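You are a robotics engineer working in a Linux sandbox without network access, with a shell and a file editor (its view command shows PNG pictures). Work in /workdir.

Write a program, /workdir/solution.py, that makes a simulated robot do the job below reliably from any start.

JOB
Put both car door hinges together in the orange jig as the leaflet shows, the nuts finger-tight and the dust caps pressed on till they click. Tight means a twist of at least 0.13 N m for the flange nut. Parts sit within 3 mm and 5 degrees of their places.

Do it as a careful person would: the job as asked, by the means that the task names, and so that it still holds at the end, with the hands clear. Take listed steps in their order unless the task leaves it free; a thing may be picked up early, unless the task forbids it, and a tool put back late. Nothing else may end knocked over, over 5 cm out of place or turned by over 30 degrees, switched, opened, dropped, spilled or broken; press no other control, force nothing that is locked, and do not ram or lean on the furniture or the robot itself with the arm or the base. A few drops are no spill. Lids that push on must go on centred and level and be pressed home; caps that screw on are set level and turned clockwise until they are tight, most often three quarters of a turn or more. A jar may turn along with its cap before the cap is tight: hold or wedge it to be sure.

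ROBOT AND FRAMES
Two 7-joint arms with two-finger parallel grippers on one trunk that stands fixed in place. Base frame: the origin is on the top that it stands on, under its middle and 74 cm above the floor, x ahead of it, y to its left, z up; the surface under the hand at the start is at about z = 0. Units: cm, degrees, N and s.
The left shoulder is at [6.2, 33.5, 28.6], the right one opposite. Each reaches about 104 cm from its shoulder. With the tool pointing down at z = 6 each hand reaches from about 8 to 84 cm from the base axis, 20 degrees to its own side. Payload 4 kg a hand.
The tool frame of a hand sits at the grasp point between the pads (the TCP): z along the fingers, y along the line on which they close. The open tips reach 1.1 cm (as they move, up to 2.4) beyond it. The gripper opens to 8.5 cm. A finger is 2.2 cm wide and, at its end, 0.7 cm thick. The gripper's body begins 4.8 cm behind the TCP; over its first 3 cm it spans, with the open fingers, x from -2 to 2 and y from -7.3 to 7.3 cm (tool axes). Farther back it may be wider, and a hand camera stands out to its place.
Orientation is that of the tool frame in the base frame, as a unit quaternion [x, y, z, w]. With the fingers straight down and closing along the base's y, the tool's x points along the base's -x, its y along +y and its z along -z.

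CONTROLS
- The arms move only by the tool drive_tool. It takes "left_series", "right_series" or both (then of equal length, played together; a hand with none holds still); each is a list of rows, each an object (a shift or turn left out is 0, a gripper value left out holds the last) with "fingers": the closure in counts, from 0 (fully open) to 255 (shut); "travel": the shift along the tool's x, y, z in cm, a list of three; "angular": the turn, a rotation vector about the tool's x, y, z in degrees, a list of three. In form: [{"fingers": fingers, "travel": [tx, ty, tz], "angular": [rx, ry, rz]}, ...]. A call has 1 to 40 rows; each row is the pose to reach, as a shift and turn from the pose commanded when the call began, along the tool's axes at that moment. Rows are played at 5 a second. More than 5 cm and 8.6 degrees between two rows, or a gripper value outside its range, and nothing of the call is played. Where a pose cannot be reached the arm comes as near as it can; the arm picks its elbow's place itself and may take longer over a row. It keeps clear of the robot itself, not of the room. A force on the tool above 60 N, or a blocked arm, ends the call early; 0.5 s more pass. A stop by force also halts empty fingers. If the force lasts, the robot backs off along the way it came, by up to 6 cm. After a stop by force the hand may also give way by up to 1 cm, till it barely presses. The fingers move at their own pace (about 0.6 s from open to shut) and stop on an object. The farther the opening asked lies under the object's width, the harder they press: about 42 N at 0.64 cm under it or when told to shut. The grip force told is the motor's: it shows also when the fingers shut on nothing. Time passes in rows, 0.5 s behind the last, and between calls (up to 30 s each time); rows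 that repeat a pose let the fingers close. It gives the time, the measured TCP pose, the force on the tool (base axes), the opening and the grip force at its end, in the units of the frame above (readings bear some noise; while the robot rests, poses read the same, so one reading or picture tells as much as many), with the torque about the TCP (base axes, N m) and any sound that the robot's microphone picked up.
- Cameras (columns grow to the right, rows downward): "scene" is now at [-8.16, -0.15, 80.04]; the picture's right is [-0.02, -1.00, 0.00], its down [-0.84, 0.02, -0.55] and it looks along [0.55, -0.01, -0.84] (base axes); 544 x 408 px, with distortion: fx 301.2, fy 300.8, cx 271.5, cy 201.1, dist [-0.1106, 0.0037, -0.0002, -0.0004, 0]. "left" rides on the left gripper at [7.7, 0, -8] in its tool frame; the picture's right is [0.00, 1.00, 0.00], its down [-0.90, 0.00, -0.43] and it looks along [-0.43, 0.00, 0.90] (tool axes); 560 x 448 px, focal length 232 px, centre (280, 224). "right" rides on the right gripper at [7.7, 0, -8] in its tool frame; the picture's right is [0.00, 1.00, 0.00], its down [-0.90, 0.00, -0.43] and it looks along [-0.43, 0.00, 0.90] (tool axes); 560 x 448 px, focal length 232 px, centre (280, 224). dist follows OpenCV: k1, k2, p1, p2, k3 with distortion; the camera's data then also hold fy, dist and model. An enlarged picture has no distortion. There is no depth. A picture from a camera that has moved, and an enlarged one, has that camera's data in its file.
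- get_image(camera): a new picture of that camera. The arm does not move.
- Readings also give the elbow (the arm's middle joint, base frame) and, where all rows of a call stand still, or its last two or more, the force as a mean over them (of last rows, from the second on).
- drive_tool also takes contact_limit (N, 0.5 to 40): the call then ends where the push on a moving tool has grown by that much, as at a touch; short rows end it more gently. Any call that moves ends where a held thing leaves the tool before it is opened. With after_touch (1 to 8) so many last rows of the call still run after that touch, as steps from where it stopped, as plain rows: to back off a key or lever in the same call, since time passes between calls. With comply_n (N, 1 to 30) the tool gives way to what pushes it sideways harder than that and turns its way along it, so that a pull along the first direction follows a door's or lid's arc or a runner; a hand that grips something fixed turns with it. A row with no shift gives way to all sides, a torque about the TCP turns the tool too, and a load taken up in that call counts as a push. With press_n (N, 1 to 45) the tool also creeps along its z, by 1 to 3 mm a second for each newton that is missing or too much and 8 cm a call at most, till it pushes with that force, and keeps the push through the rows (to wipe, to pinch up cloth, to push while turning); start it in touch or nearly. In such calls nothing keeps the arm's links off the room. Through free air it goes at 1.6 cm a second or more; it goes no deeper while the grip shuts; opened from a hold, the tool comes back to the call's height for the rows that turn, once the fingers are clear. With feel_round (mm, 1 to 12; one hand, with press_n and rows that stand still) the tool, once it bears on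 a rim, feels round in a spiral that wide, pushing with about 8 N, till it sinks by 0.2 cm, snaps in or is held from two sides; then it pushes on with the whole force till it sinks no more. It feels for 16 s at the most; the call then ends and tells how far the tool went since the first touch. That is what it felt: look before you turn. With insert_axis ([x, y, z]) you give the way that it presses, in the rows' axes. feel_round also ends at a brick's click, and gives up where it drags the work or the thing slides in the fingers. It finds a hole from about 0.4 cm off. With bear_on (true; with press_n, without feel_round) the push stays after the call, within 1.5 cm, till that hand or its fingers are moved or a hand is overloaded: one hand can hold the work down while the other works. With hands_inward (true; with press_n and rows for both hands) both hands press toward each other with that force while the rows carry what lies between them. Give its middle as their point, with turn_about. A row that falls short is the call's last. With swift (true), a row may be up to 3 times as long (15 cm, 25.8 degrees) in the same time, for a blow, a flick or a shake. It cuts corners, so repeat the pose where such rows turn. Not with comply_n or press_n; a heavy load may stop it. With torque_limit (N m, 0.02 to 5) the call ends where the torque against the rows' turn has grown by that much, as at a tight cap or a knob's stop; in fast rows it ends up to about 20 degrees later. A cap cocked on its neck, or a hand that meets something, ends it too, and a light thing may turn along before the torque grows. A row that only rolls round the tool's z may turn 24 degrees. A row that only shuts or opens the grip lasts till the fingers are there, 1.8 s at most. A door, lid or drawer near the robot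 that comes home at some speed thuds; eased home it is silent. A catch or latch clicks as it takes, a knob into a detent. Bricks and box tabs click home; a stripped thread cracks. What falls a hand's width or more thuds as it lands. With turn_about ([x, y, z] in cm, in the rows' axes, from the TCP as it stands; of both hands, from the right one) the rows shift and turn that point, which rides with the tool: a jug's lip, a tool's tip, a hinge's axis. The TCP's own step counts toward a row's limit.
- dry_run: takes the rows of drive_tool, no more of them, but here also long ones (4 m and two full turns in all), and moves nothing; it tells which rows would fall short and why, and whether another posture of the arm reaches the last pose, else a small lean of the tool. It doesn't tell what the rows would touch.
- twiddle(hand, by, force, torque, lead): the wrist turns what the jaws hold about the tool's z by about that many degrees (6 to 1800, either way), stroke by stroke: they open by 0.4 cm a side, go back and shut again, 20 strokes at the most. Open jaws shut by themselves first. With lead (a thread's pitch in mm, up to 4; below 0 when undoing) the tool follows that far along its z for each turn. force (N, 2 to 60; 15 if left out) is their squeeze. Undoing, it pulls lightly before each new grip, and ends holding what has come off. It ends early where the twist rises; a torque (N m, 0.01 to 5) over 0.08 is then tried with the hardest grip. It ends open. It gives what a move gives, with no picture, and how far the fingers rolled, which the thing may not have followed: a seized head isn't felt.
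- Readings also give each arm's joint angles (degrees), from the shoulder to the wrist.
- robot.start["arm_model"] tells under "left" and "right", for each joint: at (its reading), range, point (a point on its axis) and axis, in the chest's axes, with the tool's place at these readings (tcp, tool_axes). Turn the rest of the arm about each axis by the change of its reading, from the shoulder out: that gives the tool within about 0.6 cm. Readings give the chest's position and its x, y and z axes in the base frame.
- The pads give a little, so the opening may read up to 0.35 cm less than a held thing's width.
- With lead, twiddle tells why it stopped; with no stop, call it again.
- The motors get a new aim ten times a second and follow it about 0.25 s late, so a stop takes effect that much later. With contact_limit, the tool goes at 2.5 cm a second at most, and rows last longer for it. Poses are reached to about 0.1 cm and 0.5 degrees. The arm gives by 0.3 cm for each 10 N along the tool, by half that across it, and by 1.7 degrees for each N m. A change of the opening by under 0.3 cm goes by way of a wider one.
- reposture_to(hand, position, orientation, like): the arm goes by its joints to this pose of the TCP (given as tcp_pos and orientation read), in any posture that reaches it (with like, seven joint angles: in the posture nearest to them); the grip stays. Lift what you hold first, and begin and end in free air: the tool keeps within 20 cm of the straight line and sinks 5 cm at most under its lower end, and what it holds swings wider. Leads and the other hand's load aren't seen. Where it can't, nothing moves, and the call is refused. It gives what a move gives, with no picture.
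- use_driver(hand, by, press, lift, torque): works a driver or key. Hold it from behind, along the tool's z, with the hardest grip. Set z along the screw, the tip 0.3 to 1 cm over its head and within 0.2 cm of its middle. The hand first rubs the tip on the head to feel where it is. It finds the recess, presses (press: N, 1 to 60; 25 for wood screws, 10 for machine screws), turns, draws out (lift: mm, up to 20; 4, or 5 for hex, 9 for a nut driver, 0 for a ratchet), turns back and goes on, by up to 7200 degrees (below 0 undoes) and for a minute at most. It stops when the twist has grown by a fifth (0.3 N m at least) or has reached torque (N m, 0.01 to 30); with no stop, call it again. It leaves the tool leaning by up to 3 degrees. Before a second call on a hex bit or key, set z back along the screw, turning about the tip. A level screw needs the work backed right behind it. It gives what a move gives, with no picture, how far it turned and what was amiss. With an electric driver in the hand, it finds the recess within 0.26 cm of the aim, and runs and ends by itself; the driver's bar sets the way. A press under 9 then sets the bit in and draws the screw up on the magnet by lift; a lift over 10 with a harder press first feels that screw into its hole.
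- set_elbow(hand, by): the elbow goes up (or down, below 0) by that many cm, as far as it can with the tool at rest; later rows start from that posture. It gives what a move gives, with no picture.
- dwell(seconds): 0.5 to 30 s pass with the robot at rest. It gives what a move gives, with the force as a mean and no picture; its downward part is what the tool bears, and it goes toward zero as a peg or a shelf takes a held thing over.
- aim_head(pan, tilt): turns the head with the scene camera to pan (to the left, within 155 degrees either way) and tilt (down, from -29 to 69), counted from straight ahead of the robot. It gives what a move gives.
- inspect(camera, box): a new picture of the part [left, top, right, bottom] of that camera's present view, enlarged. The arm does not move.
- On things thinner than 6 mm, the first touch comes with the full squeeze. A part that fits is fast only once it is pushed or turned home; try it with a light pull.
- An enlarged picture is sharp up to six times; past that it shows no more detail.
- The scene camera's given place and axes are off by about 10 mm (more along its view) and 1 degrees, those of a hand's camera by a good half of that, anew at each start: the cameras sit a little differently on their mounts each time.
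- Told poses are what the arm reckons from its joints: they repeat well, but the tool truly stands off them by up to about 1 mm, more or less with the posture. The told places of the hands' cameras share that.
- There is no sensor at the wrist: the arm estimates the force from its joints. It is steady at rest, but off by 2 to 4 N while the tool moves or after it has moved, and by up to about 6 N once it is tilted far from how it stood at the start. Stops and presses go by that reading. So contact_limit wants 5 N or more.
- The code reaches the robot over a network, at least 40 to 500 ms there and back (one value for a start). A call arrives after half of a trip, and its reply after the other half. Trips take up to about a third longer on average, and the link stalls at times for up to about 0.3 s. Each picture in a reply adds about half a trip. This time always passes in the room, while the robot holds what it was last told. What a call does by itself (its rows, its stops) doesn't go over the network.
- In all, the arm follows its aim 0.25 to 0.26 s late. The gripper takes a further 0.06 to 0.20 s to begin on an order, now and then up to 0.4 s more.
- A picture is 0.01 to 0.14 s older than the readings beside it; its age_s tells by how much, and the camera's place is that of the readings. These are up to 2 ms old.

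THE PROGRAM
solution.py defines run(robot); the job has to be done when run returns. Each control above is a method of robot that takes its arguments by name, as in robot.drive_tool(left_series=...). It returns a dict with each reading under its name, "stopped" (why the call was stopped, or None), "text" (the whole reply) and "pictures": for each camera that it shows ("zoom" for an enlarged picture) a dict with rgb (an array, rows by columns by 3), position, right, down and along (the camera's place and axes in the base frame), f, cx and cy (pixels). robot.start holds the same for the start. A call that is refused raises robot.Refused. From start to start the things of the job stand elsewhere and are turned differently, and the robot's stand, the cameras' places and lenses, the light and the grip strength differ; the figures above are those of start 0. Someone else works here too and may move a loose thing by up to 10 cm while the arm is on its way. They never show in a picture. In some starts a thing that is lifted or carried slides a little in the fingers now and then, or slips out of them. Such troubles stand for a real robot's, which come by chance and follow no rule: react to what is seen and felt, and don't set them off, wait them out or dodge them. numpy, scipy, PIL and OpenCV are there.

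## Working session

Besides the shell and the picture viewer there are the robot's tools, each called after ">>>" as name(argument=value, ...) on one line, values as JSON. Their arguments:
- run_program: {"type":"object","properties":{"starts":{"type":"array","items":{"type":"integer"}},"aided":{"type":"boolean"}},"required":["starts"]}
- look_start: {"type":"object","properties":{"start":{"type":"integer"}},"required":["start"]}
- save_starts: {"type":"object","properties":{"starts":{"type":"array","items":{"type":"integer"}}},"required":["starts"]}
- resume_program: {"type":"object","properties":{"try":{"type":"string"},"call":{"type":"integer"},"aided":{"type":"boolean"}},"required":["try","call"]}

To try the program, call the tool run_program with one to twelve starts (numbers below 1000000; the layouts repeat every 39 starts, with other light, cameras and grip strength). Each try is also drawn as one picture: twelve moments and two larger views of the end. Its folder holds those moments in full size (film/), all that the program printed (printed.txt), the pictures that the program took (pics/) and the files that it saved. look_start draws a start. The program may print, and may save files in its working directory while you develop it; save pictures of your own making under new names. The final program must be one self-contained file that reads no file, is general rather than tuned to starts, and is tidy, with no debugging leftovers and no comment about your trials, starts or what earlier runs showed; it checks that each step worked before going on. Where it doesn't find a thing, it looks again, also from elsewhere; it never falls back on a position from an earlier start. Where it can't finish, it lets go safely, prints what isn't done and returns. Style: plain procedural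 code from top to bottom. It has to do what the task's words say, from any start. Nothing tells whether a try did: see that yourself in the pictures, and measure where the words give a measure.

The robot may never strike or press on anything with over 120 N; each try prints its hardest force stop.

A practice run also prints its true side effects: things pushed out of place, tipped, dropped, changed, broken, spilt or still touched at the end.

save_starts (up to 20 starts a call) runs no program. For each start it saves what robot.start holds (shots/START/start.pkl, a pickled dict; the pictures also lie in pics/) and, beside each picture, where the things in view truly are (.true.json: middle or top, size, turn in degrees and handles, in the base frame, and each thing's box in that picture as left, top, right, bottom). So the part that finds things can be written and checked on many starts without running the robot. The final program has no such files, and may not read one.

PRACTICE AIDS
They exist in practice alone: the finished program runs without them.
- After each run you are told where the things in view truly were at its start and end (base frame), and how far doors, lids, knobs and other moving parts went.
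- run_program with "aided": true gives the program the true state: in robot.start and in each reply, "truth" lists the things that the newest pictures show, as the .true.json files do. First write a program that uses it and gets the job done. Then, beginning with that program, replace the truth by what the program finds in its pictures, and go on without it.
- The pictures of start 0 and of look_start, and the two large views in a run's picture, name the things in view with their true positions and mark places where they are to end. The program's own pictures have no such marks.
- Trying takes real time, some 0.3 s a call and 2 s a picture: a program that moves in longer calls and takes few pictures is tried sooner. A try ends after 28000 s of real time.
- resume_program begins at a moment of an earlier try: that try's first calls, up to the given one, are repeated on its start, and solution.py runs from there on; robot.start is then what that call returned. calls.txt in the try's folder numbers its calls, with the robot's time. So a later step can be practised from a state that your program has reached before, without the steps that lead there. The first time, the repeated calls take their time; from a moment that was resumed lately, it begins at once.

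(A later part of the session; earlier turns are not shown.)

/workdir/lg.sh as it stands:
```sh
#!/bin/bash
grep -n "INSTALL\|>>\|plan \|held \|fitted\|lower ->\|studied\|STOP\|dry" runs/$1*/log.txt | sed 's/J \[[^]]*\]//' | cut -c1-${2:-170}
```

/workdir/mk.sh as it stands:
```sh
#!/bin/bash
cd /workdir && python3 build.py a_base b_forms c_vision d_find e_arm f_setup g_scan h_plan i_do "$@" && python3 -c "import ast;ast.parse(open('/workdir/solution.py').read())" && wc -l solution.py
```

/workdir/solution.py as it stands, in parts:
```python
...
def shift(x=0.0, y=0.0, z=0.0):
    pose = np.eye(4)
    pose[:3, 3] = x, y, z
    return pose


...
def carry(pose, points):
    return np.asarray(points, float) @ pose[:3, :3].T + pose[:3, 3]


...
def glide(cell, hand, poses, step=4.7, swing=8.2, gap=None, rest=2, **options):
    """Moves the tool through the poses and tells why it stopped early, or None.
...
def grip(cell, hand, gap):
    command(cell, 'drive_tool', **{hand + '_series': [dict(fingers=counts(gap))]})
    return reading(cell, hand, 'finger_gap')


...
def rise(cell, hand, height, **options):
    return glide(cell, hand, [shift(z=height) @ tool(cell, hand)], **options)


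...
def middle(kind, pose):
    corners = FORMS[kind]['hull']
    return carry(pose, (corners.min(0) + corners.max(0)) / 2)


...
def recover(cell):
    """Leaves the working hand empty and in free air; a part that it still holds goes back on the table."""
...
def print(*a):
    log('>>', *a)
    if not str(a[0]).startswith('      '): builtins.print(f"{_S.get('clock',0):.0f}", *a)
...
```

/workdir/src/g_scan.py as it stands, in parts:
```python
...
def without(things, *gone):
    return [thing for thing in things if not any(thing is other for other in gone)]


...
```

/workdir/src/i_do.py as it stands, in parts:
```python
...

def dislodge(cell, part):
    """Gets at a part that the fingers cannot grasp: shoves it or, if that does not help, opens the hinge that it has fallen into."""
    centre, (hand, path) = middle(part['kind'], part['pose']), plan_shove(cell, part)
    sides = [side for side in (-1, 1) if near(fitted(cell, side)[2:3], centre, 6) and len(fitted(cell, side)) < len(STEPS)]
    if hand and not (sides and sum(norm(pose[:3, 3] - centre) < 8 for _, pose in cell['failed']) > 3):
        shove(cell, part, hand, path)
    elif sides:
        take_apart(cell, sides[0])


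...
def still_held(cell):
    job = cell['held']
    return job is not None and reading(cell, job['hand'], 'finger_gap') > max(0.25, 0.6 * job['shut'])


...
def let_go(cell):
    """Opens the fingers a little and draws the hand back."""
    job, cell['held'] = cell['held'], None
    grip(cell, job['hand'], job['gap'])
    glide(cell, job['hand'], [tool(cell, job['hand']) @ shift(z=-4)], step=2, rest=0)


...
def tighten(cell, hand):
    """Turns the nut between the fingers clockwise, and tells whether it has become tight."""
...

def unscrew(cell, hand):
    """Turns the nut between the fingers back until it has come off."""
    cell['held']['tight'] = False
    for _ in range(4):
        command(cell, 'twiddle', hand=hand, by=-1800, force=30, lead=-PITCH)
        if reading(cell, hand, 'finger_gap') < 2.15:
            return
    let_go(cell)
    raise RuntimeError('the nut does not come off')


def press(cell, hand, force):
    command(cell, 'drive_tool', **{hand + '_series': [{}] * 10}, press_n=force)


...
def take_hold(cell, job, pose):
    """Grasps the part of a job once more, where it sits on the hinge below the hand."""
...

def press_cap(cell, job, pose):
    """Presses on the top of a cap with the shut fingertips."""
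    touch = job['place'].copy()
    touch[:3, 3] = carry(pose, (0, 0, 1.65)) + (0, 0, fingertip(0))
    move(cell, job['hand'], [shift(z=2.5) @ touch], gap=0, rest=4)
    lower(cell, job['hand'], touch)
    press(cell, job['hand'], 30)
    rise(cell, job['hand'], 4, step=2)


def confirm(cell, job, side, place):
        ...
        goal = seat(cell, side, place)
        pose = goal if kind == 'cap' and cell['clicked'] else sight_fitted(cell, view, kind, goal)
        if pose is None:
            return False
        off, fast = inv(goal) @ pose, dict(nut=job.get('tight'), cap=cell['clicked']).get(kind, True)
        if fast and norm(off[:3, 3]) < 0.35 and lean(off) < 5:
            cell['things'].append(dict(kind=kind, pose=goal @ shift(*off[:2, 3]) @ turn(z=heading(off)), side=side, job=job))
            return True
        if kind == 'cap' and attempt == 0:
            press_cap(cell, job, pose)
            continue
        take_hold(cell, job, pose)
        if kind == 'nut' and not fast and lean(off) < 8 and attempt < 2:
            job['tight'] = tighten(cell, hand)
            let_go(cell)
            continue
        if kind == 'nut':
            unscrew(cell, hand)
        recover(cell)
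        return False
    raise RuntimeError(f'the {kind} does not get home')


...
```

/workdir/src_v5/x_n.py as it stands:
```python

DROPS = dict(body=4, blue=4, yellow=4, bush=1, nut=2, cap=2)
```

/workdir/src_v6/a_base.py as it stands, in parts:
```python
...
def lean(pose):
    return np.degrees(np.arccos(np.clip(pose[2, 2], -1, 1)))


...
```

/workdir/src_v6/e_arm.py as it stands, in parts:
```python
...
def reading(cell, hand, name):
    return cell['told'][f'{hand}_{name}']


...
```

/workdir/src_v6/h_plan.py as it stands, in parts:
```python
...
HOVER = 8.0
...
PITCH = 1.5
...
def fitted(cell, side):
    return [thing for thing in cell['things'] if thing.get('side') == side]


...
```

>>> resume_program(try="030_start339", call=666)

```text
start 339: the program ran to its end; ended at 2082 s after 160 calls; force stops 0; side effects: none; picture: runs/031_start339/film.png
truly, at the start (base frame, cm): body leaf middle [38.0, -2.8, 2.2], turned -48.0 degrees; blue dotted door leaf middle [17.2, 36.2, 2.0], turned 99.0 degrees; flanged bush middle [19.0, 25.3, 2.0], turned 80.0 degrees; flanged bush middle [18.0, 20.0, 2.0], turned 80.0 degrees; body leaf middle [15.8, -35.5, 2.2], turned -99.0 degrees; yellow dotted door leaf middle [43.8, -40.4, 2.0], turned -82.0 degrees; flanged bush middle [25.7, -24.6, 2.0], turned 112.0 degrees; flanged bush middle [27.7, -29.6, 2.0], turned 112.0 degrees; flange nut middle [41.6, 31.1, 0.5], turned 62.0 degrees; dust cap middle [43.2, 36.1, 0.8], turned 65.0 degrees; flange nut middle [11.3, -24.9, 0.5], turned -120.0 degrees; dust cap middle [19.2, -5.4, 0.8], turned -95.0 degrees; leaflet middle [56.1, -6.4, 13.3], turned -97.0 degrees; peg board middle [21.2, 22.2, 1.1], turned -100.0 degrees; peg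 board middle [29.2, -26.1, 1.1], turned -68.0 degrees
truly, at the end (base frame, cm): body leaf middle [29.4, 5.0, 4.4], turned -90.0 degrees; blue dotted door leaf middle [17.2, 36.2, 2.0], turned 99.0 degrees; flanged bush middle [28.8, 5.0, 3.7], turned -59.0 degrees; flanged bush middle [18.0, 20.0, 2.0], turned 80.0 degrees; body leaf middle [29.6, -5.0, 4.5], turned -90.0 degrees; yellow dotted door leaf middle [27.4, -6.4, 5.5], turned -91.0 degrees; flanged bush middle [29.4, -14.2, 0.5], turned 160.0 degrees; flanged bush middle [28.9, -5.0, 4.7], turned 40.0 degrees; flange nut middle [29.0, -5.0, 5.7], turned 171.0 degrees; dust cap middle [28.8, 5.0, 6.5], turned 19.0 degrees; flange nut middle [11.3, -24.9, 0.5], turned -120.0 degrees; dust cap middle [29.1, -5.0, 6.7], turned -78.0 degrees
1971 Trying anew: stopped in row 15 (left hand): the held thing left the tool; the commanded pose is now the measured one.
2082 Both hinges are together.
end 2081.9 real 2575
```

View /workdir/runs/031_start339/film.png

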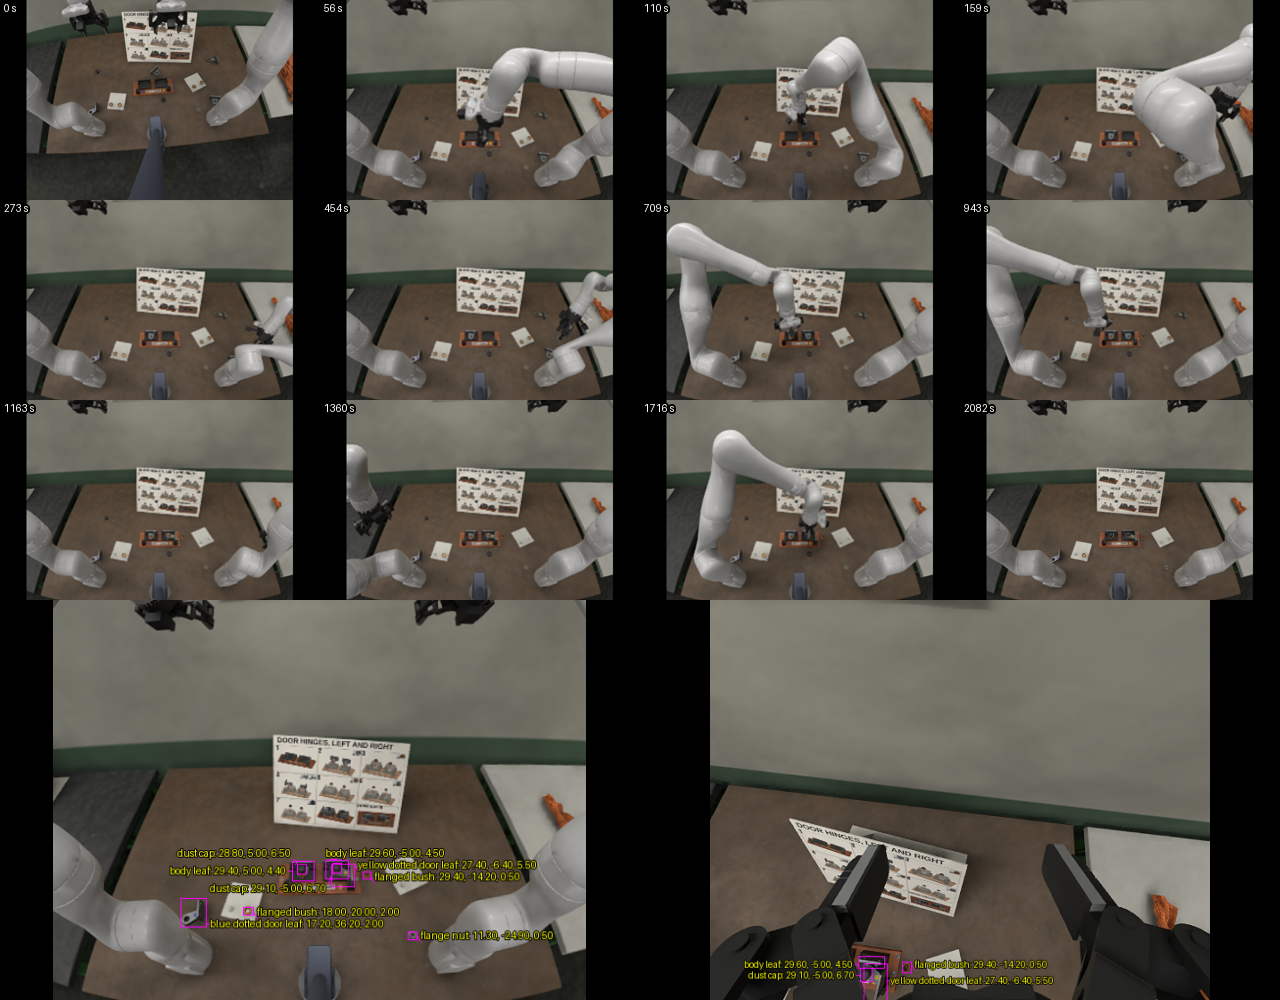

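```bash
cd /workdir; ./lg.sh 031_start339 200; ls runs/031_start339 | head -30
```

```text
1:1739   0.0   plan blue [37.43, 24.11, 0.0] h-90 l0 left cost 2.6 w0.6 g1.15 tilt 0/0 True
2:1739   0.0   plan bush [37.43, 24.11, 1.03] h-90 l180 left cost 2.7 w2.38 g2.93 tilt 0/0 True
3:1740   0.0   plan nut [37.43, 24.11, 0.0] h-90 l0 left cost 1.6 w1.7 g2.25 tilt 0/0 True
4:1740   0.0   plan yellow [37.43, 24.11, 0.0] h-90 l0 left cost 2.3 w0.6 g1.15 tilt 0/0 True
5:1740   0.0   plan bush [37.43, 24.11, 1.03] h-90 l180 left cost 2.7 w2.38 g2.93 tilt 0/0 True
6:1740   0.0 INSTALL nut 1 call 0
19:1775 1507.5   plan nut [42.07, 31.64, 0.0] h29 l0 left cost 1.7 w1.7 g2.6 tilt 0/0 True
25:1788 1516.1   plan nut [41.68, 31.14, -0.0] h32 l0 left cost 1.0 w1.7 g2.6 tilt 0/0 True
28:1796 1525.0   lower -> -0.0 [-0.03, -0.01]
33:1812 1532.5   held  [-0.03, -0.0, 0.02] [0.0, 0.0, -0.1] trim 0.01
38:1821 1538.4   lower -> 0.18 [0.02, 0.01]
41:2138 1716.5 twidd l 0 {'by': 1800, 'force': 15, 'torque': 0.2, 'lead': 1.5} [28.7, -5.1, 8.94] F [1.0, 1.0, 3.0] g 0.0  STOP the grip shut on nothing fingers rolled: 540.0 | strokes: 4
47:2146 1722.1   fitted nut [0.01, 0.0, 0.01] lean 0.1 s 0.61
50:2150 1729.1   lower -> -0.04 [0.06, -0.02]
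53:2252 1813.6 twidd l 0 {'by': 1800, 'force': 15, 'torque': 0.2, 'lead': 1.5} [29.02, -4.98, 8.16] F [-1.0, -0.0, 1.0] g 2.62  STOP the twist at the wrist rose to the torque asked for fingers rolled:
59:2260 1818.5   fitted nut [0.0, -0.05, 0.0] lean 0.2 s 0.59
60:2260 1818.5 INSTALL cap -1 call 45
61:2260 1818.5   plan cap [19.35, -5.55, -0.0] h-0 l0 left cost 0.5 w2.49 g3.39 tilt 0/0 True
67:2296 1823.0   plan cap [19.3, -5.34, 1.65] h0 l180 left cost 28.1 w2.49 g3.39 tilt 20/70 False
70:2315 1858.6   lower -> -0.03 [0.03, -0.04]
75:2332 1873.0   lower -> 0.07 [-0.03, 0.0]
78:2334 1875.4   plan cap [43.25, 36.17, -0.0] h0 l0 left cost 1.6 w2.49 g3.39 tilt 0/0 True
84:2342 1879.5   plan cap [43.25, 36.17, -0.0] h0 l0 left cost 0.9 w2.49 g3.39 tilt 0/0 True
87:2346 1888.1   lower -> 0.02 [0.01, -0.02]
92:2354 1894.4   held  [-0.11, -0.0, 0.02] [0.0, -0.0, 0.0] trim 0.0
97:2360 1900.4   lower -> 0.04 [-0.01, 0.0]
104:2369 1908.4 INSTALL cap 1 call 80
105:2374 1908.4   plan cap [47.84, 26.81, 1.25] h-30 l90 left cost 17.0 w2.49 g3.39 tilt 40/50 False
117:2406 1932.5   studied cap [47.6, 26.0, 1.2] [47.68, 25.98, 1.34] l87 s 0.65 e 0.33 truth []
118:2411 1932.5   plan cap [48.07, 26.71, 1.3] h-43 l87 left cost 16.3 w2.49 g3.39 tilt 40/47 False
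124:2430 1951.8   plan cap [48.05, 26.71, 1.3] h-43 l87 left cost 15.5 w2.49 g3.39 tilt 40/47 False
127:2436 1964.7   lower -> 0.03 [-0.01, 0.04]
130:2443 1971.4 drive l 25  [37.84, 30.93, 7.19] F [1.0, -1.0, -0.0] g 0.0  STOP stopped in row 15 (left hand): the held thing left the tool 
131:2443 1971.4 >> Trying anew: stopped in row 15 (left hand): the held thing left the tool; the commanded pose is now the measured one.
146:2476 1994.6   studied cap [38.5, 28.3, 0.0] [38.72, 28.18, 1.22] l90 s 0.64 e 0.34 truth []
147:2478 1994.6   plan cap [38.2, 27.55, 1.22] h140 l90 left cost 17.3 w2.49 g3.39 tilt 40/50 False
153:2494 2011.9   plan cap [38.19, 27.51, 1.22] h140 l90 left cost 16.2 w2.49 g3.39 tilt 40/50 False
156:2500 2022.2   lower -> 0.02 [-0.02, 0.01]
162:2517 2036.6   lower -> -0.03 [-0.03, -0.05]
165:2519 2039.0   plan cap [47.43, 24.1, 0.0] h-120 l0 left cost 1.2 w2.49 g3.39 tilt 0/0 True
171:2527 2042.9   plan cap [47.46, 24.07, -0.0] h0 l0 left cost 0.7 w2.49 g3.39 tilt 0/0 True
174:2532 2051.3   lower -> -0.04 [0.01, -0.0]
179:2543 2057.8   held  [-0.06, 0.0, 0.02] [-0.0, 0.0, 0.0] trim -0.04
184:2551 2063.8   lower -> 0.07 [0.08, 0.04]
193:2575 2081.9 >> Both hinges are together.
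calls.txt
cell0000.pkl
cell0045.pkl
cell0080.pkl
film
film.png
log.txt
pics
printed.txt
solution.py
v000.pkl
v001.pkl
v002.pkl
v003.pkl
v004.pkl
v005.pkl
v006.pkl
v007.pkl
v008.pkl
v009.pkl
v010.pkl
v011.pkl
v012.pkl
v013.pkl
v014.pkl
v015.pkl
v016.pkl
v017.pkl
v018.pkl
v019.pkl
```

```bash
cd /workdir; cat src/x_drop.py src/x_n.py; cat build.py; ls runs | tail -40 | tr '\n' ' '; for d in runs/029* runs/030*; do echo $d $(tail -1 $d/printed.txt); done
```

```text
# ======== practice drops
_D = dict(left=0, rng=None)
_travel0, _install0 = travel, install
def install(cell, name, side, kind, place):
    if _D['rng'] is None:
        _D['rng'] = np.random.default_rng(int(abs(cell['jig']['pose'][0, 3]) * 1000))
    _D['left'] = DROPS.get(kind, 0)
    return _install0(cell, name, side, kind, place)
def travel(cell, hand, goal, **options):
    job = cell['held']
    if job and 'direct' in job and _D['left'] > 0 and traceback.extract_stack()[-2].name == 'insert':
        _D['left'] -= 1
        rng = _D['rng']
        spot = carry(cell['jig']['pose'], (rng.uniform(-12, 12), rng.uniform(-4, 10), 0))
        aim = goal.copy(); aim[:2, 3] = spot[:2]; aim = shift(z=0) @ aim @ turn(z=rng.uniform(-40, 40))
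        aim[2, 3] = max(aim[2, 3], 10.5)
        way = route(hand, tool(cell, hand), aim, load(job), cell['things'])
        if way and in_reach(cell, hand, way):
            steps = steps_along(tool(cell, hand), way, 4.7, 8.2)
            if len(steps) > 6:
                glide(cell, hand, steps[:-5], rest=0); steps = steps[-5:]
            base = tool(cell, hand); steps = steps_along(base, steps, 4.5, 8)
            k = len(steps) - rng.integers(0, 3)
            rows = [row(base, p) | (dict(fingers=counts(job['gap'])) if i >= k else {}) for i, p in enumerate(steps + [steps[-1]] * 4)]
            command(cell, 'drive_tool', **{hand + '_series': rows})
            cell['aim'][hand] = tool(cell, hand)[:3, 3]
            rise(cell, hand, 2); grip(cell, hand, 0)
            raise RuntimeError(f"DROP {job['part']['kind']} at jig {carry(inv(cell['jig']['pose']), spot)[:2].round()}")
    return _travel0(cell, hand, goal, **options)

DROPS = dict(bush=1, nut=3, cap=3)
import sys
names=sys.argv[1:]
open('/workdir/solution.py','w').write(''.join(open(f'/workdir/src/{n}.py').read() for n in names))
025_start267 025_start268 025_start271 026_start236 026_start256 026_start261 026_start263 027_start275 027_start276 027_start277 027_start278 028_start280 028_start281 028_start284 028_start286 029_start314 029_start315 029_start316 029_start317 029_start319 029_start320 029_start323 029_start325 029_start327 029_start328 029_start330 029_start331 030_start329 030_start332 030_start334 030_start335 030_start336 030_start338 030_start339 030_start341 030_start344 030_start347 030_start348 030_start350 031_start339 runs/029_start314 end 846.4 real 1326
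runs/029_start315 end 1174.8 real 1722
runs/029_start316 end 1063.3 real 1525
runs/029_start317 end 1292.0 real 1743
runs/029_start319 end 950.8 real 1385
runs/029_start320 end 1030.0 real 1497
runs/029_start323 end 1069.5 real 1553
runs/029_start325 end 890.5 real 1387
runs/029_start327 end 984.5 real 1396
runs/029_start328 end 966.4 real 1468
runs/029_start330 end 1096.0 real 1576
runs/029_start331 end 1047.2 real 1561
runs/030_start329 end 1314.1 real 1970
runs/030_start332 end 1093.3 real 1635
runs/030_start334 end 837.7 real 1338
runs/030_start335 end 869.7 real 1363
runs/030_start336 end 920.6 real 1417
runs/030_start338 end 1501.7 real 2258
runs/030_start339 end 3354.1 real 4834
runs/030_start341 end 1092.9 real 1652
runs/030_start344 end 952.4 real 1435
runs/030_start347 end 901.0 real 1366
runs/030_start348 end 1071.4 real 1673
runs/030_start350 end 1107.7 real 1568
```

```bash
cd /workdir; export OMP_NUM_THREADS=1 OPENBLAS_NUM_THREADS=1; cat > src/x_ta.py <<'E'


# ======== practice: a part let go over the pocket beside a door leaf; taking a hinge apart
_D = dict(mode=None, dropped=False, apart=False)
_travel0, _install0, _apart0, _command0 = travel, install, take_apart, command
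def take_apart(cell, side):
    _D['apart'] = True
    return _apart0(cell, side)
def command(cell, control, **arguments):
    if time.time() - _T0 > 2900:
        raise KeyError('time cap')
    return _command0(cell, control, **arguments)
def install(cell, name, side, kind, place):
    if _D['mode'] is None:
        _D['mode'] = [('right flange nut', -1), ('left flange nut', -1), ('right flange nut', -1), ('left flange nut', 1), (None, 1), ('right flange nut', 1),
                      ('left dust cap', 1)][int(abs(cell['jig']['pose'][0, 3]) * 1000) % 7]
        print('mode', _D['mode'])
    _D['name'] = name
    if kind == 'cap' and not _D['apart'] and _D['mode'][0] != 'left dust cap':
        print('forced take apart')
        try:
            take_apart(cell, _D['mode'][1])
        except RuntimeError as mishap:
            print('mishap', mishap)
            recover(cell)
        return
    return _install0(cell, name, side, kind, place)
def travel(cell, hand, goal, **options):
    job = cell['held']
    if job and 'direct' in job and not _D['dropped'] and _D['name'] == _D['mode'][0] and traceback.extract_stack()[-2].name == 'insert':
        _D['dropped'] = True
        spot = carry(cell['jig']['pose'], (_D['mode'][1] * 7.7, 4.65, 0))
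        aim = shift(*spot[:2] - middle(job['part']['kind'], goal @ job['hold'])[:2]) @ goal
        _travel0(cell, hand, aim)
        glide(cell, hand, [shift(z=-1.1) @ aim])
        grip(cell, hand, job['gap']); rise(cell, hand, 2); grip(cell, hand, 0)
        raise RuntimeError(f"DROP {job['part']['kind']}")
    return _travel0(cell, hand, goal, **options)
E
./mk.sh x_dev x_ta; python3 -m pyflakes solution.py 2>/dev/null | head
```

```text
2133 solution.py
```

```bash
cd /workdir; export OMP_NUM_THREADS=1 OPENBLAS_NUM_THREADS=1; python3 - <<'E'
p='/workdir/src/i_do.py'
s=open(p).read()
old=s[s.index("def take_apart(cell, side):"):s.index("def dislodge(")]
new='''def take_apart(cell, side):
    """Takes the nut and the door leaf off a hinge again; the upper bush stays in the leaf."""
    for thing in fitted(cell, side)[:1:-1]:
        job = thing['job']
        if thing['kind'] != 'bush':
            travel(cell, job['hand'], shift(z=HOVER) @ job['place'], gap=8.5)
        cell['things'] = without(cell['things'], thing)
        if thing['kind'] != 'bush':
            take_off(cell, job, thing['pose'])


'''
s=s.replace(old,new)
old=s[s.index("def unscrew(cell, hand):"):s.index("def press(cell")]
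s=s.replace(old,'')
s=s.replace('''def press_cap(cell, job, pose):''','''def take_off(cell, job, pose):
    """Takes a part off its hinge and sets it on the table; a nut is turned back until it has come off."""
    hand, kind = job['hand'], job['part']['kind']
    for _ in range(4):
        take_hold(cell, job, pose)
        if kind == 'nut':
            job['tight'] = False
            command(cell, 'twiddle', hand=hand, by=-1800, force=20, torque=0.8, lead=-PITCH)
        if kind != 'nut' or (still_held(cell) and reading(cell, hand, 'finger_gap') < 2.15):
            return recover(cell)
        let_go(cell)
    raise RuntimeError('the nut does not come off')


def press_cap(cell, job, pose):''')
old=s[s.index("        if kind == 'cap' and attempt == 0:"):s.index("    raise RuntimeError(f'the {kind} does not get home')")]
new='''        if kind == 'cap' and attempt == 0:
            press_cap(cell, job, pose)
        elif kind == 'nut' and not fast and lean(off) < 8 and attempt < 2:
            take_hold(cell, job, pose)
            job['tight'] = tighten(cell, hand)
            let_go(cell)
        else:
            take_off(cell, job, pose)
            return False
'''
s=s.replace(old,new)
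open(p,'w').write(s)
E
grep -n "unscrew" src/*.py; ./mk.sh x_dev x_ta
```

```text
2131 solution.py
```

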